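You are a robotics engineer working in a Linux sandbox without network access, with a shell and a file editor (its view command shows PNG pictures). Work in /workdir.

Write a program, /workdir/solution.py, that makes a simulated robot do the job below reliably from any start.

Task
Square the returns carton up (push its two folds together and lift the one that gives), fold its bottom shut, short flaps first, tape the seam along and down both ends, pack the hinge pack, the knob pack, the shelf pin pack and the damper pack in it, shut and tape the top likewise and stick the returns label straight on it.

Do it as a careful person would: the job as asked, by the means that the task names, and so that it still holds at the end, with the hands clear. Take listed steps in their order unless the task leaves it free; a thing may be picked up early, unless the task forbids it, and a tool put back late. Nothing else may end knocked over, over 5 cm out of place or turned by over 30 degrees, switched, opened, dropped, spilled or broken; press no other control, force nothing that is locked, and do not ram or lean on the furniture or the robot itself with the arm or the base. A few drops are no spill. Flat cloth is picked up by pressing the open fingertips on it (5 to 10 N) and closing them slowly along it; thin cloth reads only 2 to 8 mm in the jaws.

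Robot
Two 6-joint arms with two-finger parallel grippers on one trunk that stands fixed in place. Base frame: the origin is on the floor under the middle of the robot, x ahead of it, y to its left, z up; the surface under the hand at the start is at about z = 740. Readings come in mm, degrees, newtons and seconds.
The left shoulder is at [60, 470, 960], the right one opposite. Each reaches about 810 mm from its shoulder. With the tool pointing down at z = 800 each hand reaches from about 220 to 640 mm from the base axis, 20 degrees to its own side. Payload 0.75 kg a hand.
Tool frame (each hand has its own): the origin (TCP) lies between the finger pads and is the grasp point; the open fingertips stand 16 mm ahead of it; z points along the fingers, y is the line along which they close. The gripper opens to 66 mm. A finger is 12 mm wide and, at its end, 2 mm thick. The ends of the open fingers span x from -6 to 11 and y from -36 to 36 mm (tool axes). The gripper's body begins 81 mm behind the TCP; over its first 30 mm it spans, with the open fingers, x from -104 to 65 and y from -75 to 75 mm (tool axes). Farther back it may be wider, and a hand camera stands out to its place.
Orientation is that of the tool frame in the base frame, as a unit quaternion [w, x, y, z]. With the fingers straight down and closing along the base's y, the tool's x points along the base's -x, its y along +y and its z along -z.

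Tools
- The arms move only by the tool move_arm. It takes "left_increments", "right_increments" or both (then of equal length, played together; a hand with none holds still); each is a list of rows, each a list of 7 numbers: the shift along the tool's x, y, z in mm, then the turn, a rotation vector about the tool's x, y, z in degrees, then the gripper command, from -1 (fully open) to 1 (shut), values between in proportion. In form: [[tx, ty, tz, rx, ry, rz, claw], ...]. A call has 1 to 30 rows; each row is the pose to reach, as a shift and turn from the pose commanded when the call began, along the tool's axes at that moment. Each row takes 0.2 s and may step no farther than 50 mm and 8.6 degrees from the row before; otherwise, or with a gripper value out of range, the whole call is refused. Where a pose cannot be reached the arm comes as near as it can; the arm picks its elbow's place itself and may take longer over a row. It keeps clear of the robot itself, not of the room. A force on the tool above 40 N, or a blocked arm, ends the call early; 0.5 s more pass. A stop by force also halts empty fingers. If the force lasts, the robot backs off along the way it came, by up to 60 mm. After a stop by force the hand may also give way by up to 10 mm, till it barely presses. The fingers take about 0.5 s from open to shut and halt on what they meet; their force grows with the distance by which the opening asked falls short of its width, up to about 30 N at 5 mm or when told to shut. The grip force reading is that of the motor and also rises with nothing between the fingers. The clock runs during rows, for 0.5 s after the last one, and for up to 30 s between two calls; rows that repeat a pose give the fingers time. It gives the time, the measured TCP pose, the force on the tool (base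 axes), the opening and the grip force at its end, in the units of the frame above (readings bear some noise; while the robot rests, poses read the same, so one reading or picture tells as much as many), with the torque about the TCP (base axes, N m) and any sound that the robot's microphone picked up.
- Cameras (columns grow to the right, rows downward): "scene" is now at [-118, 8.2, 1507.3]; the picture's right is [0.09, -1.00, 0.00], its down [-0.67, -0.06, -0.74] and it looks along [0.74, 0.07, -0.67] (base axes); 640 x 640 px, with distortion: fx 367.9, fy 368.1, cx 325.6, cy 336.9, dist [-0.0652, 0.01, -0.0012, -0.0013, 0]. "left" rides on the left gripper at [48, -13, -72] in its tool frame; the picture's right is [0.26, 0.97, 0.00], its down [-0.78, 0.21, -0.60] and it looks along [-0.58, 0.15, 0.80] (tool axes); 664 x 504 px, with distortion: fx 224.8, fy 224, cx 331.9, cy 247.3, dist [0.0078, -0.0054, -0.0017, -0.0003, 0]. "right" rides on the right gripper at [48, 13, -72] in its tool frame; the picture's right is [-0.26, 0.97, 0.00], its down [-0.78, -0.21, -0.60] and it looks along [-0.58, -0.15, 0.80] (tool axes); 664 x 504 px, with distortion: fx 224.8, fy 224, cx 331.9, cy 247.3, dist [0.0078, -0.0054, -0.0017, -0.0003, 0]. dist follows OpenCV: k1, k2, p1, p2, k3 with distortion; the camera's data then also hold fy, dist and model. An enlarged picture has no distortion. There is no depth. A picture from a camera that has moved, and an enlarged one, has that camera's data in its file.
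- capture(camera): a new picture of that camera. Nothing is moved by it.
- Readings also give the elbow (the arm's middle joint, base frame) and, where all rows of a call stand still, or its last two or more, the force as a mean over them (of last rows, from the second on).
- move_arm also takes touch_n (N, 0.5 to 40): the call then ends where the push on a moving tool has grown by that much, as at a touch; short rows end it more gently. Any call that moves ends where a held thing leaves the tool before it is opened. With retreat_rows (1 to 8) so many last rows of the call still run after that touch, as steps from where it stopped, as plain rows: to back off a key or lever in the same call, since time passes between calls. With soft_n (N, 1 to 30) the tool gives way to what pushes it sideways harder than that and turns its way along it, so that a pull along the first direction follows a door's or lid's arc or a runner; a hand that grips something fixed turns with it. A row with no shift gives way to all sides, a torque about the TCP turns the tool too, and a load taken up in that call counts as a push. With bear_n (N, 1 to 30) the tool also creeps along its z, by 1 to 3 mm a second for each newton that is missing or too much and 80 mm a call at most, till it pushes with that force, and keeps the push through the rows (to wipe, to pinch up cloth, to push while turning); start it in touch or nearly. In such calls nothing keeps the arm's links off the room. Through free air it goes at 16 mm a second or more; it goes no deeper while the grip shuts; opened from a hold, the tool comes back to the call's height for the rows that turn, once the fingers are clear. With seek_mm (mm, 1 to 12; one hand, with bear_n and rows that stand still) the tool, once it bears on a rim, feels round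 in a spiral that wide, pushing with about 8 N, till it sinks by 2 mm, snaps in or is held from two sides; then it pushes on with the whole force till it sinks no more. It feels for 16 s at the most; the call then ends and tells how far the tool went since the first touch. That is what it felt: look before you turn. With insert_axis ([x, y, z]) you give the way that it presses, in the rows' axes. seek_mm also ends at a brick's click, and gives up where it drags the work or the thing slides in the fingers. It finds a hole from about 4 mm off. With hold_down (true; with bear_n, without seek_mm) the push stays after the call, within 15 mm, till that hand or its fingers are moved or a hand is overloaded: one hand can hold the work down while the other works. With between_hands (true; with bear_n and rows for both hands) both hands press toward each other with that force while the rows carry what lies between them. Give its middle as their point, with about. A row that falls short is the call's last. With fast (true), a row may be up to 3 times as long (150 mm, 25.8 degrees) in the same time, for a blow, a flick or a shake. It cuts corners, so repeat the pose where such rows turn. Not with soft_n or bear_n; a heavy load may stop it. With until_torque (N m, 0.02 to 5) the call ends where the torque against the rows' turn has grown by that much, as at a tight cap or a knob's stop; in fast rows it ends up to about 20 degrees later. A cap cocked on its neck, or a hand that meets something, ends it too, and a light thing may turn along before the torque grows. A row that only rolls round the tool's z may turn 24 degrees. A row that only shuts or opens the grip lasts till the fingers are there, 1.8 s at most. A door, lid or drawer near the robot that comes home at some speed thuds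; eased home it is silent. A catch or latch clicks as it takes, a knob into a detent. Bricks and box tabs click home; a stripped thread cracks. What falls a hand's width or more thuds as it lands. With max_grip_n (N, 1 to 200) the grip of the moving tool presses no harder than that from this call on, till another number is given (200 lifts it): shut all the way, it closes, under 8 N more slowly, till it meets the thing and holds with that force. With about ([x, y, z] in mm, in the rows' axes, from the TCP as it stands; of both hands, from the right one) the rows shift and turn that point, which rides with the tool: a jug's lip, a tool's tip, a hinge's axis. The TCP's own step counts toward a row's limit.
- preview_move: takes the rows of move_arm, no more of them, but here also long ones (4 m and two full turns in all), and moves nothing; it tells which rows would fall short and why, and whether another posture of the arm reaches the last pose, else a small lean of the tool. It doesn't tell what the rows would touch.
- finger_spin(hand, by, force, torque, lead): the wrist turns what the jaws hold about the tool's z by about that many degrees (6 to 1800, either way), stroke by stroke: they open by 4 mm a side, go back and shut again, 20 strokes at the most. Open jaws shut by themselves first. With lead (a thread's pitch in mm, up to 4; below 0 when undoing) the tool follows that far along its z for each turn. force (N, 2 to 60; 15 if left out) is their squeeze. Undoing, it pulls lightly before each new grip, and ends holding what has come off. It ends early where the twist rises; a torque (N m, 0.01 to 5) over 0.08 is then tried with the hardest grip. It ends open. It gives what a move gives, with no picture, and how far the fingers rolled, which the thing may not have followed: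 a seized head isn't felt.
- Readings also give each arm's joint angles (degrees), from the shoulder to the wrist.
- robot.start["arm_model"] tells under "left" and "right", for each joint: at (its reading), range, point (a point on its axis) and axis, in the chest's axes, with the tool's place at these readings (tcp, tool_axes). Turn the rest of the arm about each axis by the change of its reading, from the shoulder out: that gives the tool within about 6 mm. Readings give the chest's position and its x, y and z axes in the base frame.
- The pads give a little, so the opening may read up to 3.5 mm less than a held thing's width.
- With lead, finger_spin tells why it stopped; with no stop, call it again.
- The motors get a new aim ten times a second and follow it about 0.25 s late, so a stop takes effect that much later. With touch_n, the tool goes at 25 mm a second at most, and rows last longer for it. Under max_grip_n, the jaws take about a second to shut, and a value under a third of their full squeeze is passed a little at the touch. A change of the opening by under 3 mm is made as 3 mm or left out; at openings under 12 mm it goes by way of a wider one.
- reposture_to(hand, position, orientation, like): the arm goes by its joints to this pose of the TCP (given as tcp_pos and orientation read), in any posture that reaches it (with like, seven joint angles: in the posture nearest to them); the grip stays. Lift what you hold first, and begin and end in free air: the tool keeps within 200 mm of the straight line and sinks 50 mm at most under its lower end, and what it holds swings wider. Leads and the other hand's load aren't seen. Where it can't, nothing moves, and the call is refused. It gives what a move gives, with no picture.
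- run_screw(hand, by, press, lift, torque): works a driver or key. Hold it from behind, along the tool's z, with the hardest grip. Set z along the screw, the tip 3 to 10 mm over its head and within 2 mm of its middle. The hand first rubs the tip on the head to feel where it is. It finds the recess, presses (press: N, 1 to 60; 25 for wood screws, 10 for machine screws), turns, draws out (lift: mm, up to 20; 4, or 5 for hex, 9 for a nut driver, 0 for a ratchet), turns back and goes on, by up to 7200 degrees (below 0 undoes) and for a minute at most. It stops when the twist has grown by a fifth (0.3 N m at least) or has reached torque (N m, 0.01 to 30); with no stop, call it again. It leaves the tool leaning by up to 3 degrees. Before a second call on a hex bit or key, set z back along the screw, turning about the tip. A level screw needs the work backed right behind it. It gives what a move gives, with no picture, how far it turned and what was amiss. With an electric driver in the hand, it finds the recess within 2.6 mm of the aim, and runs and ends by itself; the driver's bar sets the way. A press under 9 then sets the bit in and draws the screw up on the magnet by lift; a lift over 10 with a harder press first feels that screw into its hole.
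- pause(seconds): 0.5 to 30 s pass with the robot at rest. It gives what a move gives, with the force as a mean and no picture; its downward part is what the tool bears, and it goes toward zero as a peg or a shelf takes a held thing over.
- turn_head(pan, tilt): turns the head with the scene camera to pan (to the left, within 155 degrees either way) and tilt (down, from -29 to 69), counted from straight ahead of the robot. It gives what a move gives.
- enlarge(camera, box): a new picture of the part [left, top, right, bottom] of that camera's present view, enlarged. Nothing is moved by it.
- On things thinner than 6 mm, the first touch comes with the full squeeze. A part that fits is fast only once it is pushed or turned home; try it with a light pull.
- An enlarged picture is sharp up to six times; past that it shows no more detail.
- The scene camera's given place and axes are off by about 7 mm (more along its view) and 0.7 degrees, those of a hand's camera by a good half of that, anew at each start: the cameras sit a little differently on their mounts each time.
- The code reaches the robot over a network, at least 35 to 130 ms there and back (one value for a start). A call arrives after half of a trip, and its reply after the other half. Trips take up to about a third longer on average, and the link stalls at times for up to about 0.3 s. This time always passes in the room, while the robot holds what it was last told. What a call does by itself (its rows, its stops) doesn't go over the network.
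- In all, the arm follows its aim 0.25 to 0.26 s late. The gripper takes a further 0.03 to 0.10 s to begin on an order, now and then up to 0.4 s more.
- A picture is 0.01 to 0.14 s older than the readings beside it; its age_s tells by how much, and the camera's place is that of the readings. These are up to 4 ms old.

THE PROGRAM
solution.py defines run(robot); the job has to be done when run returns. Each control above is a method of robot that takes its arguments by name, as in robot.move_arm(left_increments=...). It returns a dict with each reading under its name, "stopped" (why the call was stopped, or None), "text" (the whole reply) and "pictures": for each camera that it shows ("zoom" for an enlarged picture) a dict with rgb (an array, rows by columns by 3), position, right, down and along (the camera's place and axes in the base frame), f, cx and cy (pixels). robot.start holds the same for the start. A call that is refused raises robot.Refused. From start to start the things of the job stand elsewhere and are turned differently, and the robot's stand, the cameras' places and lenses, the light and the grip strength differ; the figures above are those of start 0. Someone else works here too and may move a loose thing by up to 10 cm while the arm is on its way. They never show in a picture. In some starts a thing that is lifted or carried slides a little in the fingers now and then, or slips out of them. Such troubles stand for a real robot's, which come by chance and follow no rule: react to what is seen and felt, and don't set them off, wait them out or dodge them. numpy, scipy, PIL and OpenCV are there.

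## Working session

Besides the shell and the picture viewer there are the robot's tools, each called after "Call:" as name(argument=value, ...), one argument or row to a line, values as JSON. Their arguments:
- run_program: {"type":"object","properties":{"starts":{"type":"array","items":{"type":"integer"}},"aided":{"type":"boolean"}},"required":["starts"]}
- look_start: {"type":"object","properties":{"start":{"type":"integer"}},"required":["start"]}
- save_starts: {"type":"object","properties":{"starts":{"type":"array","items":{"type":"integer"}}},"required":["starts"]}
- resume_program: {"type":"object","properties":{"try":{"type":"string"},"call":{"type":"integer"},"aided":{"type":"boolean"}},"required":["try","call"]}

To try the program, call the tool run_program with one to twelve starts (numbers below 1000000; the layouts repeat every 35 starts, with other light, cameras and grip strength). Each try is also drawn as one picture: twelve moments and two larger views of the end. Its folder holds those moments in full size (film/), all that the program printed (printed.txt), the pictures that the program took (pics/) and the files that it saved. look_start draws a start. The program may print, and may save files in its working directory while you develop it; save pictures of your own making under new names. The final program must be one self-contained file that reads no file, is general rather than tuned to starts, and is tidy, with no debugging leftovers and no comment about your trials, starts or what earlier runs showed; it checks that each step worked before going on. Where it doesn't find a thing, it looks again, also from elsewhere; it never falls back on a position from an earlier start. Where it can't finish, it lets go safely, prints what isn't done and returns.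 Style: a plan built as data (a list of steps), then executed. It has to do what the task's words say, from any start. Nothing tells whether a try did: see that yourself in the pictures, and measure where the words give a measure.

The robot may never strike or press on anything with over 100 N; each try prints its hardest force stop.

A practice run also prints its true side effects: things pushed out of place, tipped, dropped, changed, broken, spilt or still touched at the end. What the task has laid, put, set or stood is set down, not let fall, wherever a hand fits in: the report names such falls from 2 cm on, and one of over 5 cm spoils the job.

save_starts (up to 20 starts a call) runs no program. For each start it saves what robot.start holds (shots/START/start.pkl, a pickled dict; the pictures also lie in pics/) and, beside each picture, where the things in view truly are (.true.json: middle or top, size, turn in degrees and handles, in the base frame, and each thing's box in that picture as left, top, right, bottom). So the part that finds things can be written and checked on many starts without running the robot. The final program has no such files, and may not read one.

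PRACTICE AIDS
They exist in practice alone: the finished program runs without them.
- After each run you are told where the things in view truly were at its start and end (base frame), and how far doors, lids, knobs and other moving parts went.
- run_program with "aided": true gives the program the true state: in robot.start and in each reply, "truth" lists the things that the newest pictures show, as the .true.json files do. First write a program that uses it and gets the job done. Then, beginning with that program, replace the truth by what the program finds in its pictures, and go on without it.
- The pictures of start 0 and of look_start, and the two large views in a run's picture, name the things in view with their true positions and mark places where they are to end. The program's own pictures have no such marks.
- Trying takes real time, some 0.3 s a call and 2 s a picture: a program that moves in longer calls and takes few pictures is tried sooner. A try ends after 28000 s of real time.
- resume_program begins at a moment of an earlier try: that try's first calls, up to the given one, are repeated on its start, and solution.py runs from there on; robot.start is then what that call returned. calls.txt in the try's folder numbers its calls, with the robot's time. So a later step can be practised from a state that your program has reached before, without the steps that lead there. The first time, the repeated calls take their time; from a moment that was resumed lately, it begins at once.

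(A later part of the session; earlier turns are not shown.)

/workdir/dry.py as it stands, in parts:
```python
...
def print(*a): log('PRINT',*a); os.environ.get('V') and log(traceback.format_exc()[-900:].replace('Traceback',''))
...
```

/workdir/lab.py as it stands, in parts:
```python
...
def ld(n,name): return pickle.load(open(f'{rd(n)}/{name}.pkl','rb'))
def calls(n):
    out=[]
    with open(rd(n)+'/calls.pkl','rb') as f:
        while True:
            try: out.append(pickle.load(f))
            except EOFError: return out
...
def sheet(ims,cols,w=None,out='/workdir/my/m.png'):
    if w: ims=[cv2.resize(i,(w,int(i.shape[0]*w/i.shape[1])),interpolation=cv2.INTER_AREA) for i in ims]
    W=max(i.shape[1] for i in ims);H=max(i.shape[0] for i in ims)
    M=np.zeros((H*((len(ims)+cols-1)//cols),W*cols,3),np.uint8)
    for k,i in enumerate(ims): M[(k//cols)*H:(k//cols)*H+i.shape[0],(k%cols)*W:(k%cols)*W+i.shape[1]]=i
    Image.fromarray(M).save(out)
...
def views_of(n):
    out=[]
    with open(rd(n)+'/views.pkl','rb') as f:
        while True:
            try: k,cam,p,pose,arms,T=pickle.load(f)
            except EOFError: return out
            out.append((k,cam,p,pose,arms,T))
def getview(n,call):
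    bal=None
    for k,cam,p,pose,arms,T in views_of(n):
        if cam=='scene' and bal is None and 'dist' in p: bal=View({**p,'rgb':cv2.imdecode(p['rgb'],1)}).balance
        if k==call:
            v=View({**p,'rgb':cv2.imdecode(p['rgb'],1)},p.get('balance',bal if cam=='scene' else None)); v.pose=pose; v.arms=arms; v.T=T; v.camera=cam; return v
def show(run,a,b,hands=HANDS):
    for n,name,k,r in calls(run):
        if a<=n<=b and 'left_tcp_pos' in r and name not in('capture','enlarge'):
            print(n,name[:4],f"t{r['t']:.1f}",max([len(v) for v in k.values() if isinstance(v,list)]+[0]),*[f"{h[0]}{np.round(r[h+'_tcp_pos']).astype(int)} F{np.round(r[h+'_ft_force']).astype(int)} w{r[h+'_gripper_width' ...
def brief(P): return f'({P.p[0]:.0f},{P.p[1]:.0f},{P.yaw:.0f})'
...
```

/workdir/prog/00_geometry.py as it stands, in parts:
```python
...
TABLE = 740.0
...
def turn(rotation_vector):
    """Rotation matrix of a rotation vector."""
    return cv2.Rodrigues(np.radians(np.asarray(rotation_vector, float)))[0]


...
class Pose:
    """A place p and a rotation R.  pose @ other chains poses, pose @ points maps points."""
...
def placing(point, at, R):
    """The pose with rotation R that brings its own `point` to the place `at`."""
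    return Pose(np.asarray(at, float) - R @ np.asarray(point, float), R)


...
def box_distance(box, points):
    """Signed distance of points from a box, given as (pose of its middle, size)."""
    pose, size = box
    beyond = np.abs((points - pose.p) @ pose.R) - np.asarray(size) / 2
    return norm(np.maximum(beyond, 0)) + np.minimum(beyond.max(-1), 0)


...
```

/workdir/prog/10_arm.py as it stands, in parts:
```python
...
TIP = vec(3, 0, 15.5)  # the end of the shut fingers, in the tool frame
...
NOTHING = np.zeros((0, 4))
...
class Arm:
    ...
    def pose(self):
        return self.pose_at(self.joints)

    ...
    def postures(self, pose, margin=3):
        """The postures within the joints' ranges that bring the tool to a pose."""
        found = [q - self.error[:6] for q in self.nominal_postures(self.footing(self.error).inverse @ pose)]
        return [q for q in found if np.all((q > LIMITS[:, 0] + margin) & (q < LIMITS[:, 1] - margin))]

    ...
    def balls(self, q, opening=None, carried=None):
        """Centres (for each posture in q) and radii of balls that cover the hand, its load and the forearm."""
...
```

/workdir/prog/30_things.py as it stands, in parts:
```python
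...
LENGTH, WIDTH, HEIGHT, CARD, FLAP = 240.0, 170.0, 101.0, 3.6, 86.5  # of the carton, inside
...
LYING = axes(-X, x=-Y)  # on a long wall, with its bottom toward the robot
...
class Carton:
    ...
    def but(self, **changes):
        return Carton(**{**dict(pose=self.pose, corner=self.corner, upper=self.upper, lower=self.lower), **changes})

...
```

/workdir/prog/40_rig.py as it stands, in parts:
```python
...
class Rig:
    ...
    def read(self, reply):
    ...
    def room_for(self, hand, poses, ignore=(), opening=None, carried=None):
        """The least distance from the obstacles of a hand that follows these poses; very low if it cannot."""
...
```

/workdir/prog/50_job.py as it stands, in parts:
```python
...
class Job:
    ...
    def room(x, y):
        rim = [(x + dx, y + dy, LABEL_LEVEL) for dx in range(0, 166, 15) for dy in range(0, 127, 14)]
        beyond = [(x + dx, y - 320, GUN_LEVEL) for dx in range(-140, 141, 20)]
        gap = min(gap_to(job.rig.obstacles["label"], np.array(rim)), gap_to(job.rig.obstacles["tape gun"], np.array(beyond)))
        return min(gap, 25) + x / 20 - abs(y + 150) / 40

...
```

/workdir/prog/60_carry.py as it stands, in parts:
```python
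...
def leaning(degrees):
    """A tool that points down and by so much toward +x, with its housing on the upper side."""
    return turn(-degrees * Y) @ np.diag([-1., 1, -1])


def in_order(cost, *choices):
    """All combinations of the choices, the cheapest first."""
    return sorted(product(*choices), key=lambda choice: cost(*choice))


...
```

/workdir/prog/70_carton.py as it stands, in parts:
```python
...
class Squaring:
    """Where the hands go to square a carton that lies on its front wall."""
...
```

View /workdir/my/m.png

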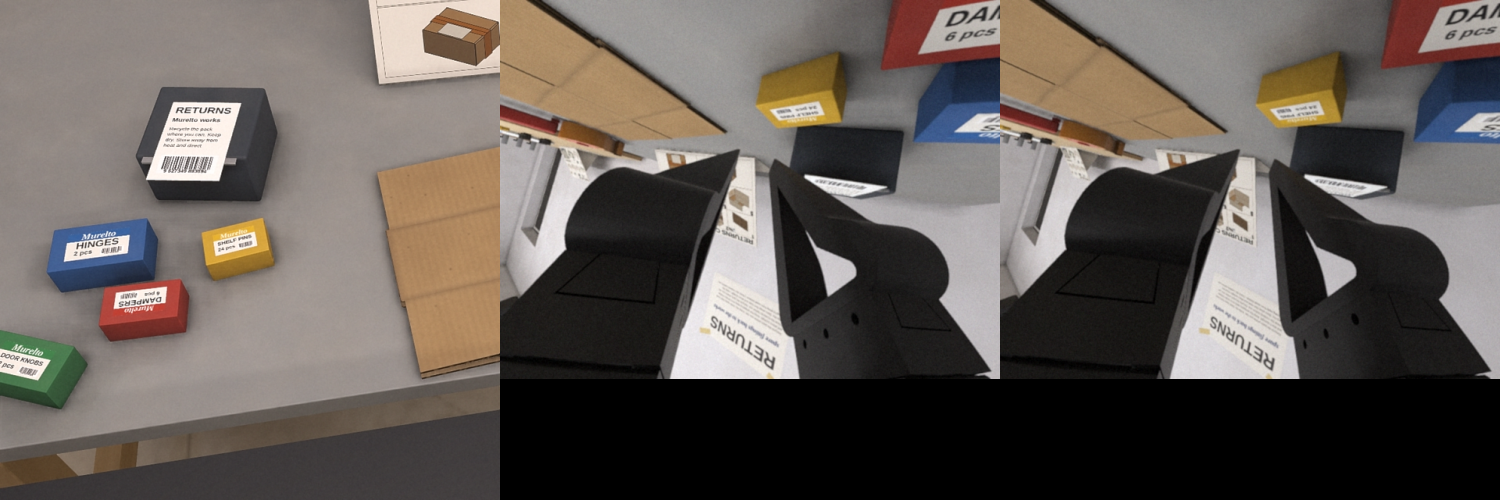

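```bash
cd /workdir && for f in runs/0[3-6]*/log.txt; do awk -v f=$f '/^-/{s=$1} (s=="-1"||s=="-13"||s=="-14"||s=="-15"||s=="-16") && /feel/ {c++; if(c<3){print f, prev; print f,$0; getline; print f,$0}} {prev=$0}' $f; done | cut -c1-150 | head -40; sed -n 1,50p runs/061_start7/log.txt | cut -c1-170
```

```text
runs/056_start2/log.txt   #71 hinge pack (306,307,90) err(-2.5,0.5,-0.1)
runs/056_start2/log.txt   #74 feel right 3.2
runs/056_start2/log.txt   #78 shelf pin pack (456,76,127) err(-0.4,-0.1,0.1)
runs/056_start2/log.txt   #78 shelf pin pack (456,76,127) err(-0.4,-0.1,0.1)
runs/056_start2/log.txt   #81 feel right 4.7
runs/056_start2/log.txt   #85 shelf pin pack (425,131,128) err(-0.9,-0.5,-0.5)
runs/057_start23/log.txt PRINT make room for the carton: the shelf pin pack has been moved
runs/057_start23/log.txt   #66 feel right 1.7
runs/057_start23/log.txt   #69 shelf pin pack (371,94,121) err(-3.5,2.3,-0.5)
runs/057_start5/log.txt   #61 hinge pack (383,306,90) err(3.1,5.3,-0.4)
runs/057_start5/log.txt   #65 feel right -0.3
runs/057_start5/log.txt #67 move_arm: right hand out of reach, approached as far as the arm can: row 2 (row 2: the arm would meet the other arm; short
runs/057_start5/log.txt PRINT make room for the carton: a move ended early (right hand out of reach, approached as far as the arm can)
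runs/057_start5/log.txt PRINT make room for the carton: the right hand feels nothing under it
runs/057_start5/log.txt PRINT make room for the carton: the right hand feels nothing under it
runs/058_start5/log.txt   #61 hinge pack (383,306,-90) err(4.3,5.3,-0.2)
runs/058_start5/log.txt   #65 feel right -0.2
runs/058_start5/log.txt   #68 damper pack (402,126,89) err(5.5,3.4,-0.9)
runs/058_start5/log.txt   #80 damper pack (474,308,-90) err(5.3,3.6,-0.8)
runs/058_start5/log.txt   #85 feel right -2.3
runs/058_start5/log.txt   #88 shelf pin pack (433,76,86) err(3.7,3.3,-1.4)
runs/058_start9/log.txt   #251 carton (391,-33,-90) c92 [-1,0,2,0] err(0.9,-0.8,-0.1) c92 [0,0,1,0]
runs/058_start9/log.txt   #254 feel left 3.4
runs/058_start9/log.txt   #257 shelf pin pack (450,143,15) err(3.4,-0.9,-0.1)
runs/061_start11/log.txt   #61 hinge pack (296,304,-90) err(2.2,-2.6,0.1)
runs/061_start11/log.txt   #64 feel left 1.2
runs/061_start11/log.txt   #67 shelf pin pack (458,100,81) err(2.3,-2.3,0.4)
runs/061_start11/log.txt   #78 shelf pin pack (385,307,-90) err(2.3,-2.2,-0.9)
runs/061_start11/log.txt   #82 feel right 5.7
runs/061_start11/log.txt   #85 damper pack (466,72,128) err(5.5,-5.2,1.0)
runs/061_start5/log.txt   #61 hinge pack (384,307,-90) err(3.9,5.9,-0.5)
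runs/061_start5/log.txt   #65 feel right 0.5
runs/061_start5/log.txt   #68 damper pack (402,127,89) err(5.2,4.5,-0.9)
runs/061_start5/log.txt   #80 damper pack (475,307,-90) err(5.0,3.1,-0.9)
runs/061_start5/log.txt   #85 feel right -2.2
runs/061_start5/log.txt   #88 shelf pin pack (431,76,85) err(4.3,4.3,-0.7)
runs/061_start6/log.txt   #63 carton (419,-200,-86) c3 [2,1,1,0] err(1.8,-5.3,0.1) c2 [0,0,0,0]
runs/061_start6/log.txt   #67 feel left 3.3
runs/061_start6/log.txt   #70 shelf pin pack (450,166,98) err(6.0,-5.1,-0.0)
runs/061_start6/log.txt   #70 shelf pin pack (450,166,98) err(6.0,-5.1,-0.0)
-0 look the table over #0 t0
  #40 carton (504,-362,-101) c3 [1,-1,-0,0] err(0.7,-0.8,0.1) c2 [0,0,0,0]
  #40 hinge pack (329,-5,-3) err(0.3,0.4,-0.3)
  #40 knob pack (450,57,52) err(1.5,0.4,-1.1)
  #40 shelf pin pack (633,-105,83) err(2.7,-1.5,0.0)
  #40 damper pack (469,167,87) err(1.8,0.9,-0.1)
  #40 tape gun (622,-705,10) err(-0.1,-4.2,-0.1)
  #40 label (597,30,-0) err(2.4,-0.3,-0.1)
  cal 11s head [ 6.2 -0.9 -5.  -0.4  0.7  0.5] 
   left [ 0.3  0.1  0.4 -1.3 -1.1  1.8 -1.7  1.2  2.2 -0.1 -0.1 -0.1] [ 51.9  -9.9 -76.3] 
   right [-0.1 -0.4  0.4 -0.3  1.  -3.2  3.1  2.5 -0.3 -0.2 -0.3 -0. ] [ 55.   14.5 -72.8]
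-1 make room for the carton #40 t87
  #42 knob pack (448,59,53) err(-0.5,2.2,-0.5)
  #50 knob pack (296,305,-90) err(-0.2,1.1,-0.5)
  #52 hinge pack (329,-3,-3) err(-0.1,1.5,-0.2)
  #60 hinge pack (385,304,-90) err(-0.7,1.6,0.1)
  #64 feel right 4.4
  #67 shelf pin pack (408,-4,84) err(1.8,0.7,-0.3)
  #70 shelf pin pack (405,-3,84) err(-0.7,1.6,-0.2)
  #79 shelf pin pack (475,306,-90) err(-0.3,1.8,-0.1)
-2 draw the flat carton within reach #79 t188
  #80 carton (502,-362,-101) c3 [2,-0,-1,0] err(-0.4,-0.7,0.2) c2 [0,0,0,0]
  #84 feel right 3.8
  #87 carton (409,-301,-115) c3 [1,0,-1,-0] err(-2.0,0.0,-0.9) c2 [0,0,0,0]
  #90 feel right 2.7
  #93 carton (373,-267,-117) c3 [1,1,-1,-0] err(-2.1,0.3,-0.7) c2 [0,0,0,0]
  #96 feel right 2.5
  #99 carton (361,-257,-118) c3 [1,1,-1,-0] err(-2.1,0.5,-0.6) c2 [0,0,0,0]
  #102 feel right 2.2
  #105 carton (359,-257,-118) c3 [1,1,-1,0] err(-2.6,1.0,-1.0) c2 [0,0,0,0]
  #108 feel right 2.5
PRINT draw the flat carton within reach: the flat carton does not come along
  #114 damper pack (469,167,87) err(1.6,0.8,-0.2)
  #115 shelf pin pack (477,305,90) err(2.1,1.0,0.1)
  #116 knob pack (297,305,-89) err(0.7,1.3,-0.3)
  #117 tape gun (622,-706,10) err(0.0,-5.2,-0.4)
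  #118 hinge pack (387,304,90) err(1.0,1.6,-0.1)
  #119 carton (359,-257,-118) c3 [1,2,-1,0] err(-1.7,1.0,-0.9) c2 [0,0,0,0]
  #120 carton (359,-257,-118) c3 [1,2,-1,0] err(-1.6,1.0,-0.9) c2 [0,0,0,0]
  #124 feel right 2.3
  #127 carton (359,-257,-118) c3 [1,2,-1,1] err(-1.8,0.9,-1.0) c2 [0,0,0,0]
  #130 feel right 2.1
  #133 carton (359,-257,-118) c3 [1,2,-1,1] err(-1.8,1.1,-1.0) c2 [0,0,0,0]
  #136 feel right 2.1
  #139 carton (359,-256,-118) c3 [1,2,-0,1] err(-1.9,1.2,-1.0) c2 [0,0,0,0]
  #142 feel right 2.2
  #145 carton (358,-256,-118) c3 [1,2,-0,1] err(-2.0,1.4,-1.0) c2 [0,0,0,0]
  #148 feel right 2.3
PRINT draw the flat carton within reach: the flat carton does not come along
  #154 damper pack (468,167,87) err(1.5,0.7,-0.3)
```

```bash
cd /workdir && cat > a1.py <<'E'
exec(open('lab.py').read())
R=(61,7)
show(R,81,104,'right')
ims=[getview(R,c).rgb for c in (80,87,93,105)]
sheet(ims,4,400)
n,job=ld(R,'mark_2'); JOB=job;RIG=job.rig
print({k:brief(v) for k,v in job.spots.items()})
def touch(pose, along, lean):
        return placing(TIP, (*(pose @ (along * X))[:2], TABLE + 10 + along / 50 + lean / 12), turn(-1.5 * lean * Z) @ leaning(lean))
middle = Pose(job.spots["turning"] @ (X * WIDTH / 2), LYING)
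places = list(middle + (x, y, 0) for x, y in in_order(np.hypot, range(-48, 37, 12), range(-60, 37, 12)))
goal = max(places, key=lambda place: min(Squaring(job.carton.but(pose=place)).room(job), 25))
print(brief(goal),Squaring(job.carton.but(pose=goal)).room(job))
for P in (job.carton.pose, Pose((359,-257,746),turn(-28*Z)@LYING)):
  for lean in (40,50,60):
    for along in (-140,-170,-190):
        left=[touch(p,along,lean) for p in (P,goal)]
        print(lean,along,(left[0]@TIP).round(),job.rig.room_for("left", [left[0] + 50 * Z, *left], ["carton", "table"], 30),[len(job.rig.left.postures(p,10)) for p in left])
E
python3 a1.py
```

```text
81 move t193.5 17 r[ 370 -470 1119] F[4 0 1] w21.8 g0.2  
82 move t196.9 14 r[ 505 -361  814] F[-6 -2  2] w65.6 g0.1  
83 move t198.3 4 r[ 506 -360  776] F[1 1 2] w65.6 g0.1  
84 move t199.7 4 r[ 506 -361  769] F[-3 -1 15] w65.8 g1.0  
85 move t203.5 16 r[ 356 -251  769] F[6 2 0] w65.6 g0.6  
86 move t205.3 6 r[ 360 -252  826] F[ 0  0 -4] w65.6 g0.0  
88 move t207.5 4 r[ 412 -300  816] F[-6 -1  1] w65.6 g0.1  
89 move t208.9 4 r[ 413 -300  776] F[2 0 2] w65.6 g0.1  
90 move t210.3 4 r[ 414 -300  769] F[-4 -1 18] w66.0 g1.5  
91 move t212.5 8 r[ 358 -252  769] F[5 1 1] w65.6 g0.0  
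92 move t214.3 6 r[ 360 -252  826] F[ 0 -1 -5] w65.6 g0.0  
94 move t216.3 3 r[ 375 -266  816] F[-4 -2  1] w65.6 g0.1  
95 move t217.7 4 r[ 376 -265  777] F[0 0 2] w65.6 g0.0  
96 move t219.1 4 r[ 376 -265  769] F[-3 -2 18] w66.0 g1.6  
97 move t220.5 4 r[ 361 -252  769] F[6 1 2] w65.5 g0.1  
98 move t222.3 6 r[ 360 -252  826] F[ 0  0 -5] w65.6 g0.1  
100 move t223.9 3 r[ 363 -256  817] F[-2 -2  2] w65.6 g0.2  
101 move t225.3 4 r[ 365 -255  778] F[1 0 2] w65.6 g0.0  
102 move t226.7 4 r[ 365 -255  769] F[-2 -2 17] w66.0 g1.2  
103 move t227.9 3 r[ 362 -255  769] F[7 2 2] w65.6 g0.3  
104 move t229.5 5 r[ 360 -253  826] F[ 0  0 -5] w65.6 g0.0  
{'bench': '(385,-32,-90)', 'turning': '(370,-170,-90)', 'taping': '(400,-138,-36)'}
(358,-255,-90) 45.18078061834706
40 -140 [ 530. -225.  751.] -inf [0, 1]
40 -170 [ 536. -195.  750.] -inf [0, 1]
40 -190 [ 539. -176.  750.] -inf [0, 1]
50 -140 [ 530. -225.  751.] -inf [0, 2]
50 -170 [ 536. -195.  751.] -inf [0, 2]
50 -190 [ 539. -176.  750.] -inf [0, 2]
60 -140 [ 530. -225.  752.] -inf [0, 2]
60 -170 [ 536. -195.  752.] -inf [0, 2]
60 -190 [ 539. -176.  751.] -inf [0, 2]
40 -140 [ 425. -133.  751.] -inf [0, 1]
40 -170 [ 439. -107.  750.] -inf [0, 1]
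40 -190 [448. -89. 750.] 64.11195844166915 [1, 1]
50 -140 [ 425. -133.  751.] -inf [0, 2]
50 -170 [ 439. -107.  751.] -inf [0, 2]
50 -190 [448. -89. 750.] 46.095063107550004 [2, 2]
60 -140 [ 425. -133.  752.] -inf [0, 2]
60 -170 [ 439. -107.  752.] -inf [0, 2]
60 -190 [448. -89. 751.] -inf [0, 2]
```

View /workdir/my/m.png

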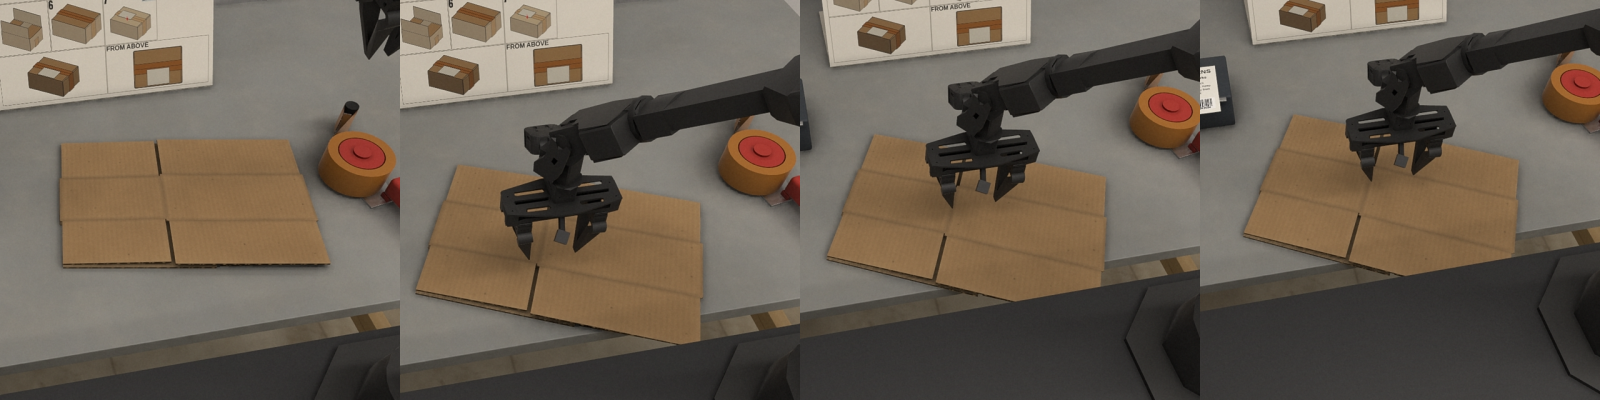

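```bash
cd /workdir && cat > a1.py <<'E'
exec(open('lab.py').read())
R=(61,5)
show(R,313,320,'left');show(R,334,338,'left');show(R,354,358,'left');show(R,372,382,'left')
print([ (k,cam) for k,cam,*_ in views_of(R) if 310<k<380])
E
python3 a1.py; grep -A45 '^-13' runs/061_start5/log.txt | grep -v 'tape gun\|knob\|damper\|shelf' | cut -c1-150; grep -A40 '^-15' runs/061_start8/log.txt | cut -c1-220 | head -32
```

```text
313 move t685.0 24 l[373 152 809] F[ 3 -2 -4] w0.0 g19.6  
314 move t690.2 23 l[377 292 827] F[2 0 2] w65.7 g0.1  
316 move t692.3 7 l[376 289 768] F[0 1 3] w65.7 g0.0  
317 move t693.9 3 l[376 288 768] F[-1  0  3] w53.9 g14.6  
318 move t696.2 5 l[380 292 830] F[ 0 -1  0] w18.4 g0.1 stopped in row 5 (left hand): the held thing left the tool; the comman 
319 repo t697.0 7 l[380 292 830] F[-2  0 -1] w0.0 g0.3  
320 repo t697.7 7 l[380 292 830] F[-2  1 -1] w0.0 g0.3  
335 move t713.8 7 l[384 316 770] F[1 0 2] w66.0 g0.1  
336 move t715.4 3 l[384 315 770] F[-3  2  2] w53.9 g13.7  
337 move t718.3 5 l[389 313 834] F[ 2 -1  1] w2.3 g0.0 stopped in row 5 (left hand): the held thing left the tool; the comman 
338 repo t719.0 7 l[389 314 834] F[ 0  0 -2] w0.0 g19.5  
354 move t735.8 7 l[387 315 771] F[ 0 -1  3] w66.0 g0.1  
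355 move t737.3 3 l[388 315 771] F[ 1 -1  9] w53.9 g14.1  
356 move t738.9 5 l[388 316 830] F[ 0 -1 -6] w53.9 g14.4  
357 move t741.5 20 l[399 297 943] F[ 1 -1  1] w12.2 g0.0 stopped in row 6 (left hand): the held thing left the tool; the comman 
358 repo t742.2 7 l[399 297 943] F[ 0  1 -1] w0.0 g2.3  
372 move t757.1 19 l[395 339 831] F[1 0 2] w65.6 g0.1  
374 move t759.3 7 l[392 337 770] F[ 0 -1  3] w65.6 g0.1  
375 move t760.9 3 l[392 337 769] F[1 1 3] w53.9 g14.8  
376 move t762.4 5 l[395 338 830] F[ 0 -1 -6] w53.9 g14.7  
377 move t767.2 20 l[446 157 974] F[-4  4 -3] w53.9 g14.4  
378 move t771.8 20 l[388   1 983] F[ 0 -1  1] w53.9 g14.9  
379 move t774.8 12 l[387  -1 778] F[1 0 1] w53.9 g14.6  
380 move t776.1 3 l[387  -1 778] F[0 0 1] w65.9 g0.1  
381 move t778.5 9 l[389   0 981] F[-6  9 -4] w65.9 g0.1  
[(311, 'right'), (312, 'scene'), (315, 'left'), (325, 'scene'), (326, 'scene'), (327, 'scene'), (328, 'scene'), (329, 'scene'), (330, 'scene'), (331, 'scene'), (334, 'left'), (344, 'scene'), (345, 'scene'), (346, 'scene'), (347, 'scene'), (348, 'scene'), (349, 'scene'), (350, 'scene'), (353, 'left'), (364, 'scene'), (365, 'scene'), (366, 'scene'), (367, 'scene'), (368, 'scene'), (369, 'scene'), (370, 'scene'), (373, 'left')]
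-13 pack the hinge pack #311 t678
  #312 carton (389,-34,-91) c93 [2,-1,1,2] err(2.6,2.0,-0.7) c92 [0,0,0,-0]
  #315 hinge pack (384,305,-90) err(4.5,3.7,-0.2)
#318 move_arm: stopped in row 5 (left hand): the held thing left the tool; the commanded pose is now the measured one
PRINT pack the hinge pack: a move ended early (stopped in row 5 (left hand): the held thing left the tool; the commanded pose is now the measured one)
  #326 hinge pack (387,302,85) err(6.2,4.6,-0.7)
  #330 carton (389,-34,-91) c93 [2,-1,1,2] None
  #331 carton (389,-34,-91) c93 [2,-1,1,2] None
  #334 hinge pack (385,302,85) err(4.1,4.6,-0.6)
#337 move_arm: stopped in row 5 (left hand): the held thing left the tool; the commanded pose is now the measured one
PRINT pack the hinge pack: a move ended early (stopped in row 5 (left hand): the held thing left the tool; the commanded pose is now the measured one)
  #345 hinge pack (390,303,86) err(6.7,5.0,-0.7)
  #349 carton (389,-34,-91) c93 [2,-1,1,2] None
  #350 carton (389,-34,-91) c93 [2,-1,1,2] None
  #353 hinge pack (387,303,86) err(4.3,4.6,-0.5)
#357 move_arm: stopped in row 6 (left hand): the held thing left the tool; the commanded pose is now the measured one
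PRINT pack the hinge pack: a move ended early (stopped in row 6 (left hand): the held thing left the tool; the commanded pose is now the measured one)
  #365 hinge pack (401,326,108) err(7.0,4.9,-0.5)
  #369 carton (389,-34,-91) c93 [2,-1,1,2] None
  #370 carton (389,-34,-91) c93 [2,-1,1,2] None
  #373 hinge pack (399,325,107) err(4.5,4.2,-0.6)
  #383 carton (389,-34,-91) c93 [2,-1,1,2] err(2.7,2.4,-0.7) c92 [0,0,1,-0]
  #396 carton (389,-34,-91) c93 [2,-1,1,2] err(2.6,2.4,-0.7) c92 [0,0,1,-0]
  #409 carton (389,-34,-91) c93 [2,-1,2,2] err(2.7,2.3,-0.7) c92 [0,0,1,-0]
-17 fold the short flaps of the top in #421 t875
  #422 carton (389,-34,-91) c93 [2,-1,1,2] err(2.7,2.4,-0.7) c92 [0,0,1,-0]
  #431 carton (390,-33,-93) c93 [1,57,1,33] err(2.7,1.1,-0.8) c92 [0,32,0,32]
  #436 carton (390,-33,-93) c92 [1,56,1,52] err(2.9,1.5,-0.4) c92 [0,53,0,51]
-15 pack the shelf pin pack #287 t648
  #288 carton (394,-34,-90) c92 [-0,0,2,1] err(-6.9,1.9,0.0) c92 [-0,0,1,0]
  #291 shelf pin pack (443,172,26) err(-7.7,4.2,0.1)
#292 move_arm: stopped in row 5 (left hand): the force on the tool passed its limit at 40 N (the readings are from after the stop); the commanded pose is now the measured one
PRINT pack the shelf pin pack: a move ended early (stopped in row 5 (left hand): the force on the tool passed its limit at 40 N (the readings are from after the stop); the commanded pose is now the measured one)
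  #300 tape gun (611,-594,11) err(-5.7,7.5,0.6)
  #301 shelf pin pack (444,171,27) err(-7.1,2.8,0.7)
  #302 damper pack (390,227,39) err(-7.6,2.5,0.7)
  #303 carton (397,-39,-92) c92 [-0,0,1,2] None
  #304 carton (397,-39,-92) c92 [-0,0,1,2] None
  #307 shelf pin pack (443,173,26) err(-8.2,4.6,0.3)
-16 pack the damper pack #316 t696
  #317 carton (397,-39,-92) c92 [-0,0,1,2] err(-6.7,1.9,0.2) c92 [-0,0,0,1]
  #320 damper pack (390,228,39) err(-8.5,4.1,0.6)
PRINT pack the damper pack: the damper pack is not to be seen in the carton
  #333 tape gun (611,-594,11) err(-5.7,7.3,0.6)
  #339 damper pack (524,-589,27) err(121.0,-495.1,-61.1)
  #340 carton (397,-39,-92) c92 [-0,0,1,2] None
  #341 carton (397,-39,-92) c92 [-0,0,1,2] None
PRINT pack the damper pack: there is no way to move the damper pack aside
  #344 tape gun (611,-594,11) err(-5.8,7.4,0.6)
  #345 damper pack (532,-585,55) err(129.2,-491.2,-33.2)
  #346 carton (397,-39,-92) c92 [-0,0,1,2] None
  #347 carton (397,-39,-92) c92 [-0,0,1,2] None
PRINT pack the damper pack: there is no way to move the damper pack aside
  #352 tape gun (611,-594,11) err(-5.8,7.3,0.6)
  #353 damper pack (525,-582,46) err(121.7,-488.1,-41.8)
  #354 carton (397,-39,-92) c92 [0,0,1,2] None
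  #355 carton (397,-39,-92) c92 [0,0,1,2] None
PRINT pack the damper pack: there is no way to move the damper pack aside
  #360 tape gun (611,-594,11) err(-5.8,7.4,0.6)
  #361 damper pack (520,-587,18) err(117.3,-493.2,-69.6)
```

```bash
cd /workdir && for f in runs/*/log.txt; do awk -v f=$f '/^-/{s=$1} /^#.*left the tool/ {print f, s, substr($0,1,90)}' $f; done; echo; for f in runs/*/log.txt; do awk -v f=$f '/^-/{s=$1} /has been moved|was moved/ {print f, s, substr($0,1,110)}' $f; done; ls -d runs/05[2-9]* | tr '\n' ' '
```

```text
runs/013_start0/log.txt  #16 move_arm: stopped in row 5 (right hand): the held thing left the tool; the commanded p
runs/057_start23/log.txt -1 #55 move_arm: stopped in row 5 (right hand): the held thing left the tool; the commanded p
runs/058_start12/log.txt -1 #57 move_arm: stopped in row 5 (right hand): the held thing left the tool; the commanded p
runs/058_start23/log.txt -1 #56 move_arm: stopped in row 5 (right hand): the held thing left the tool; the commanded p
runs/061_start1/log.txt -22 #421 move_arm: heard: thud stopped in row 23 (right hand): the held thing left the tool; t
runs/061_start2/log.txt -18 #355 move_arm: stopped in row 10 (left hand): the held thing left the tool; the commanded 
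runs/061_start5/log.txt -13 #318 move_arm: stopped in row 5 (left hand): the held thing left the tool; the commanded p
runs/061_start5/log.txt -13 #337 move_arm: stopped in row 5 (left hand): the held thing left the tool; the commanded p
runs/061_start5/log.txt -13 #357 move_arm: stopped in row 6 (left hand): the held thing left the tool; the commanded p

runs/057_start0/log.txt -10 PRINT tape the bottom: the tape gun has been moved
runs/057_start0/log.txt -10 PRINT tape the bottom: the tape gun has been moved
runs/057_start0/log.txt -10 PRINT tape the bottom: the tape gun has been moved
runs/057_start12/log.txt -10 PRINT tape the bottom: the tape gun has been moved
runs/057_start12/log.txt -10 PRINT tape the bottom: the tape gun has been moved
runs/057_start12/log.txt -10 PRINT tape the bottom: the tape gun has been moved
runs/057_start23/log.txt -1 PRINT make room for the carton: the shelf pin pack has been moved
runs/058_start12/log.txt -1 PRINT make room for the carton: the shelf pin pack has been moved
runs/058_start12/log.txt -10 PRINT tape the bottom: the tape gun has been moved
runs/058_start12/log.txt -10 PRINT tape the bottom: the tape gun has been moved
runs/058_start12/log.txt -10 PRINT tape the bottom: the tape gun has been moved
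runs/058_start5/log.txt -10 PRINT tape the bottom: the tape gun has been moved
runs/058_start5/log.txt -10 PRINT tape the bottom: the tape gun has been moved
runs/058_start5/log.txt -10 PRINT tape the bottom: the tape gun has been moved
runs/061_start2/log.txt -18 PRINT fold the far long flap of the top over them: the carton has been moved
runs/061_start6/log.txt -1 PRINT make room for the carton: the shelf pin pack has been moved
runs/061_start8/log.txt -1 PRINT make room for the carton: the hinge pack has been moved
runs/052_start0 runs/053_start0 runs/054_start0 runs/055_start0 runs/056_start0 runs/056_start1 runs/056_start2 runs/057_start0 runs/057_start12 runs/057_start23 runs/057_start4 runs/057_start5 runs/057_start9 runs/058_start0 runs/058_start12 runs/058_start23 runs/058_start4 runs/058_start5 runs/058_start9 runs/059_start9 
```

```bash
cd /workdir && cat > a1.py <<'E'
exec(open('lab.py').read())
R=(61,8)
show(R,289,295,'left')
print([ (k,cam) for k,cam,*_ in views_of(R) if 285<k<342])
ims=[getview(R,c).rgb for c in (288,291,316,329,340)]
R=(61,19)
show(R,280,288,'left')
print([ (k,cam) for k,cam,*_ in views_of(R) if 275<k<300])
print([r['text'][-420:] for n,_,k,r in calls(R) if n==285],[r['left_joint angles'] for n,_,k,r in calls(R) if n==285])
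ims+=[getview(R,[k for k,cam,*_ in views_of(R) if k<284][-1]).rgb]
sheet(ims,3,500)
E
python3 a1.py; grep '#285' runs/061_start19/log.txt
```

```text
289 move t653.1 17 l[ 436   26 1041] F[ 7 -9  2] w62.7 g0.0  
290 move t657.1 17 l[458 152 851] F[-2 -2 23] w62.7 g0.0  
292 move t658.9 7 l[468 138 847] F[-2  2  4] w62.6 g0.1 stopped in row 5 (left hand): the force on the tool passed its limit a 
293 repo t659.8 7 l[468 138 847] F[-1  1  1] w62.7 g0.7  
294 repo t660.6 7 l[469 139 848] F[ 0 -1  2] w62.7 g0.1  
295 move t662.4 6 l[456 140 910] F[ 0  1 -3] w65.7 g0.0  
[(287, 'left'), (288, 'scene'), (291, 'left'), (300, 'scene'), (301, 'scene'), (302, 'scene'), (303, 'scene'), (304, 'scene'), (307, 'left'), (316, 'left'), (317, 'scene'), (320, 'left'), (329, 'left'), (333, 'scene'), (334, 'scene'), (337, 'scene'), (338, 'scene'), (339, 'scene'), (340, 'scene'), (341, 'scene')]
282 move t639.5 23 l[ 312    3 1030] F[ 4 -7  1] w62.9 g0.2  
283 move t644.7 23 l[237 172 824] F[0 0 3] w62.9 g0.0  
285 move t646.2 7 l[237 171 786] F[ 0 -2  2] w62.9 g0.1  
286 repo t647.0 7 l[237 171 786] F[ 1 -1 -1] w62.9 g0.0  
287 repo t647.8 7 l[237 171 786] F[ 1 -1 -1] w62.9 g0.0  
288 move t650.0 6 l[240 176 852] F[ 1 -2 -3] w65.9 g0.0  
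[(280, 'left'), (281, 'scene'), (284, 'left'), (293, 'scene'), (294, 'scene'), (295, 'scene'), (296, 'scene'), (297, 'scene')]
["0.996, -0.001]\nright_ft_force: [1.3, 1.0, -2.6]\nright_ft_torque: [0.04, -0.1, 0.03]\nright_gripper_width: 65.9\nright_grip_force: 0.1\nright_joint angles: [0.1, -15.0, 0.0, 94.9, -0.1, 90.1, -0.1]\nright_elbow: [40.0, -469.9, 1264.9]\nleft joints allow a turn about the tool's z of: [100.0, -30.0]\nchest position: [0.0, 0.1, 960.1]\nchest axes: [[1.0, 0.0, 0.0], [0.0, 1.0, 0.0], [0.0, 0.0, 1.0]]\nhead pan, tilt: [-10.0, 51.9]"] [[55.3, 18.4, 0.0, 125.3, 13.5, 31.9, -70.8]]
#285 move_arm: left hand out of reach, approached as far as the arm can: row 4 (row 4: the arm would meet the robot's body; short by 11.0 mm and 0.0 degrees)
```

View /workdir/my/m.png

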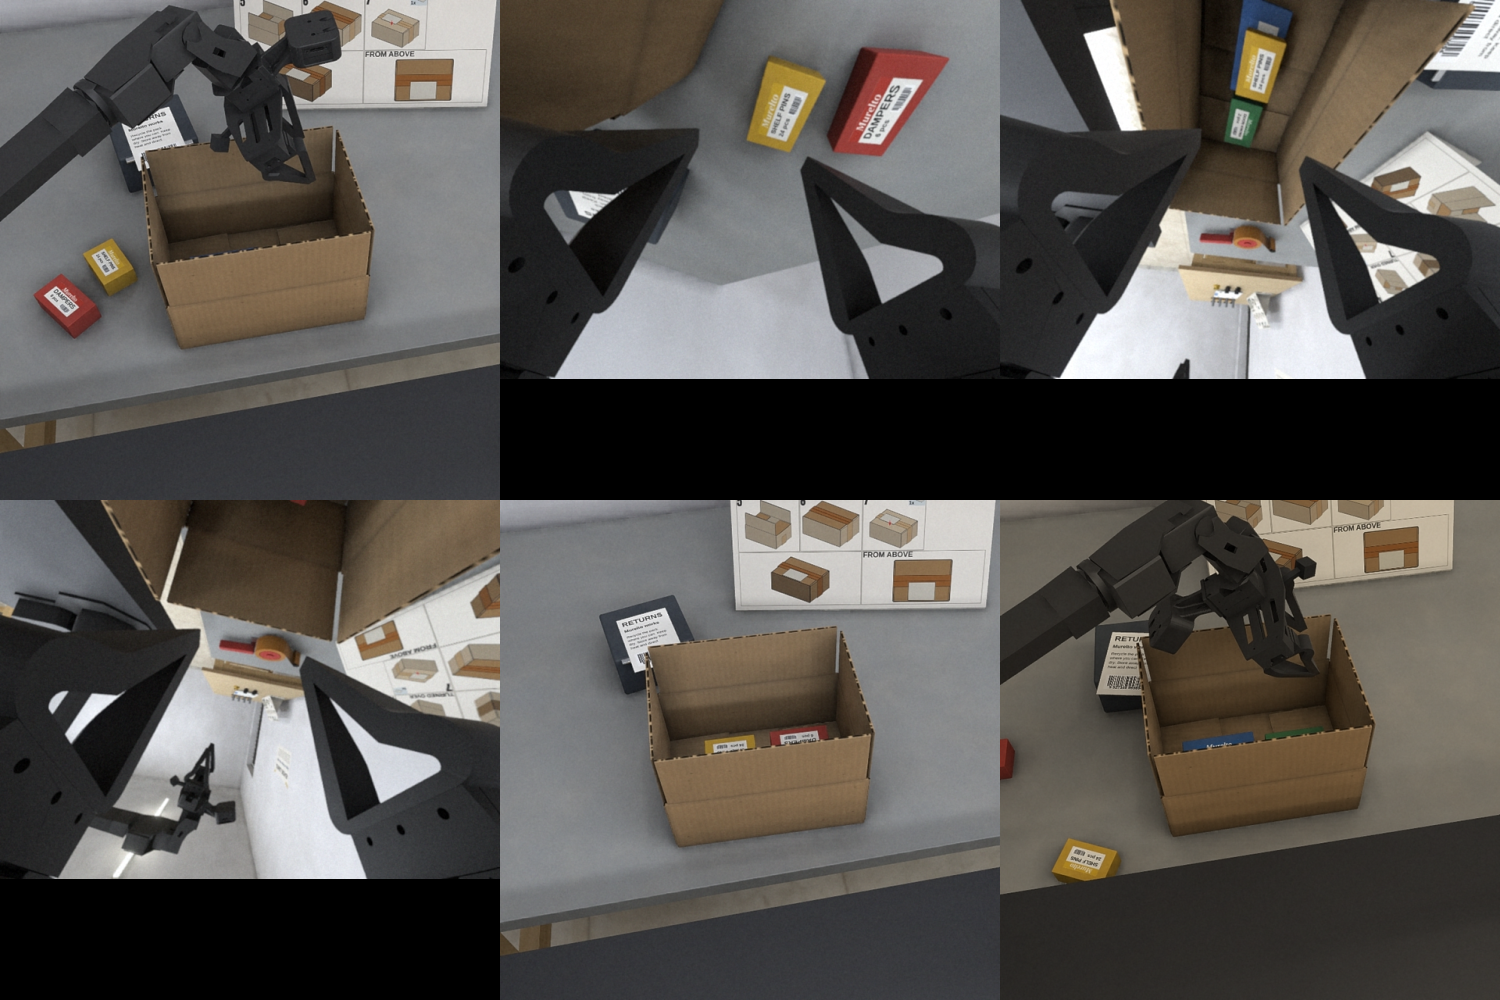

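```bash
cd /workdir && cat > a1.py <<'E'
exec(open('lab.py').read())
def near(R,mark,call,hand,names):
    n,job=ld(R,mark); rig=job.rig
    r=[r for n,_,k,r in calls(R) if n==call][0]; rig.read(r); a=rig.arms[hand]
    c,rad=a.balls(a.joints,r[hand+'_gripper_width'],NOTHING)
    print(R,call,'tcp',a.pose.p,'z',a.pose.R[:,2].round(2),'x',a.pose.R[:,0].round(2))
    for name in names:
        for k,b in enumerate(rig.obstacles[name]):
            g=(box_distance(b,c[0])-rad); i=g.argmin()
            if g[i]<25: print('  ',name,k,[(int(j),int(g[j])) for j in np.argsort(g)[:4]],c[0][i])
near((61,8),'mark_15',290,'left',['carton','label'])
near((61,19),'mark_15',285,'left',['stand'])
near((61,19),'mark_15',301,'left',['stand'])
near((61,10),'mark_17',418,'left',['carton','label','stand'])
print(ld((61,19),'mark_15')[1].rig.left.error)
E
python3 a1.py; grep -A400 '^-4' runs/061_start10/log.txt | grep -v 'pack (\|gun (\|~\|hold\|heard' | cut -c1-170 | head -75
```

```text
(61, 8) 290 tcp [451.5 158.2 849.6] z [ 0.2  0.  -1. ] x [-0.9 -0.4 -0.2]
   carton 7 [(3, 16), (4, 16), (10, 19), (15, 22)] [464.1 118.  891.9]
   carton 10 [(15, 5), (4, 7), (3, 8), (2, 17)] [443.5 103.4 947. ]
(61, 19) 285 tcp [233.8 174.8 785.8] z [-0.1 -0.1 -1. ] x [ 0.4  0.9 -0.1]
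   stand 0 [(3, 4), (2, 11), (4, 15), (1, 19)] [196.1 198.9 825.4]
(61, 19) 301 tcp [232.5 174.5 794.7] z [-0.1 -0.1 -1. ] x [ 0.4  0.9 -0.1]
   stand 0 [(3, 4), (2, 10), (1, 18), (4, 22)] [194.7 198.5 834.4]
(61, 10) 418 tcp [432.8 112.1 867.2] z [ 0.  -0.6 -0.8] x [ 0.  -0.8  0.6]
   carton 6 [(0, 23), (1, 30), (2, 41), (3, 57)] [466.9 103.5 861.3]
   carton 7 [(0, 18), (1, 21), (2, 27), (3, 35)] [466.9 103.5 861.3]
   carton 9 [(5, 18), (0, 19), (6, 27), (1, 29)] [399.4 102.3 859.7]
   carton 10 [(0, 7), (5, 7), (1, 13), (6, 13)] [466.9 103.5 861.3]
[-0.1  0.3  0.5 -0.2  0.8 -0.4 -0.8 -1.5 -0.5 -0.4 -0.3  0.1]
-4 stand it bottom up #114 t251
  #127 carton (400,-30,-87) c84 [-0,-3,-2,1] err(0.6,4.2,1.0) c84 [1,0,0,0]
-5 fold the short flaps of the bottom in #127 t279
  #128 carton (406,-30,-87) c84 [-0,-3,2,1] err(6.9,4.1,0.5) c84 [1,0,0,0]
  #135 carton (407,-32,-86) c86 [-11,33,1,21] err(6.8,1.5,0.5) c87 [0,35,0,36]
  #140 carton (406,-32,-85) c87 [-3,14,1,8] err(5.0,1.8,0.3) c87 [-0,54,0,57]
PRINT fold the short flaps of the bottom in: a short flap still stands up
  #150 carton (407,-33,-85) c87 [-4,15,1,8] None
  #151 carton (407,-33,-85) c87 [-4,15,1,8] None
  #159 carton (410,-32,-85) c86 [-11,34,0,21] err(5.8,1.4,0.4) c87 [-0,54,-0,56]
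  #164 carton (411,-33,-85) c87 [-5,15,-1,7] err(4.3,1.8,0.2) c87 [-1,58,-1,66]
PRINT fold the short flaps of the bottom in: a short flap still stands up
  #175 carton (412,-33,-85) c87 [-4,15,-1,7] None
  #176 carton (412,-33,-85) c87 [-4,15,-1,7] None
  #184 carton (415,-33,-84) c86 [-11,34,-1,22] err(6.0,1.9,0.3) c87 [-1,58,-1,60]
  #189 carton (417,-35,-84) c87 [-5,15,-1,8] err(3.6,1.9,0.1) c87 [-1,60,-1,62]
PRINT fold the short flaps of the bottom in: a short flap still stands up
  #200 carton (418,-35,-84) c86 [-4,16,-1,7] None
  #201 carton (418,-35,-84) c86 [-4,16,-1,7] None
  #209 carton (421,-35,-84) c86 [-11,36,-1,10] err(5.6,1.9,0.4) c87 [-1,60,-2,62]
  #214 carton (423,-36,-84) c87 [-4,30,-1,21] err(4.3,1.5,-0.2) c87 [-2,65,-2,61]
-6 fold the far long flap of the bottom over them #214 t448
  #230 carton (420,-36,-83) c88 [-2,86,41,86] err(1.9,2.7,0.6) c88 [-2,89,42,84]
-7 fold the near long flap of the bottom over them #230 t490
  #243 carton (407,-38,-83) c87 [43,86,40,86] err(0.2,1.0,0.8) c88 [44,89,42,89]
-8 press the bottom shut #243 t520
  #256 carton (408,-38,-84) c89 [51,89,51,89] err(2.6,1.8,0.3) c88 [52,89,52,89]
-9 turn the bottom's seam toward the tape gun #256 t557
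  #257 carton (411,-37,-85) c88 [42,89,51,89] err(6.0,2.1,-0.6) c88 [52,89,52,89]
  #268 carton (399,-140,-35) c87 [50,89,50,89] err(2.3,1.3,-0.1) c88 [52,89,52,89]
-10 tape the bottom #268 t583
  #281 carton (401,-141,-34) c88 [50,89,51,89] err(4.1,0.8,0.5) c88 [52,89,52,89]
    !! #288 right strain 10.0
  #327 carton (402,-138,-34) c88 [90,90,89,90] err(5.6,0.8,-0.2) c88 [90,90,90,90]
-11 slide it to where it can be turned over #330 t721
  #331 carton (401,-139,-34) c88 [90,90,89,90] err(5.3,0.6,0.0) c88 [90,90,90,90]
  #342 carton (386,-155,-89) c90 [90,90,89,90] err(4.6,0.2,0.0) c88 [90,90,90,90]
-12 turn it upright #342 t743
  #343 carton (386,-156,-89) c89 [90,90,89,90] err(5.3,-0.7,0.2) c88 [90,90,90,90]
  #357 carton (396,-32,-91) c92 [-2,-3,3,1] err(1.3,2.6,1.1) c92 [0,-1,0,1]
-13 pack the hinge pack #357 t775
  #358 carton (395,-33,-91) c92 [-2,-2,2,1] err(0.4,1.7,0.4) c92 [0,-1,0,1]
-14 pack the knob pack #371 t812
  #372 carton (395,-33,-91) c92 [-2,-2,2,1] err(0.4,1.5,0.4) c92 [0,-1,4,1]
-15 pack the shelf pin pack #384 t845
  #385 carton (395,-33,-91) c92 [-2,-2,3,1] err(0.4,1.6,0.4) c92 [0,-1,4,1]
-16 pack the damper pack #397 t877
  #398 carton (395,-33,-91) c92 [-2,-2,2,1] err(0.4,1.6,0.4) c92 [0,-1,4,1]
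-17 fold the short flaps of the top in #410 t909
  #411 carton (395,-33,-91) c92 [-2,-2,3,1] err(0.4,1.6,0.4) c92 [0,-1,4,1]
#418 move_arm: stopped in row 11 (left hand): the arm was blocked (hand on something outside); the commanded pose is now the measured one
PRINT fold the short flaps of the top in: a move ended early (stopped in row 11 (left hand): the arm was blocked (hand on something outside); the commanded pose is now th
  #429 carton (410,-32,-93) c93 [-2,0,2,1] None
  #430 carton (410,-32,-93) c92 [-2,0,2,1] None
#437 move_arm: stopped in row 10 (left hand): the arm was blocked (hand on something outside); the commanded pose is now the measured one
PRINT fold the short flaps of the top in: a move ended early (stopped in row 10 (left hand): the arm was blocked (hand on something outside); the commanded pose is now th
  #449 carton (424,-30,-95) c93 [-2,0,2,1] None
  #450 carton (424,-30,-95) c93 [-2,0,2,1] None
#457 move_arm: stopped in row 9 (left hand): the arm was blocked (hand on something outside); the commanded pose is now the measured one
PRINT fold the short flaps of the top in: a move ended early (stopped in row 9 (left hand): the arm was blocked (hand on something outside); the commanded pose is now the
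  #469 carton (437,-25,-98) c93 [-2,0,2,1] None
  #470 carton (437,-25,-98) c93 [-2,0,2,1] None
#476 move_arm: stopped in row 9 (left hand): the arm was blocked (hand on something outside); the commanded pose is now the measured one
PRINT fold the short flaps of the top in: a move ended early (stopped in row 9 (left hand): the arm was blocked (hand on something outside); the commanded pose is now the
  #486 carton (442,-17,-101) c92 [-2,0,2,1] None
GAVE UP
```

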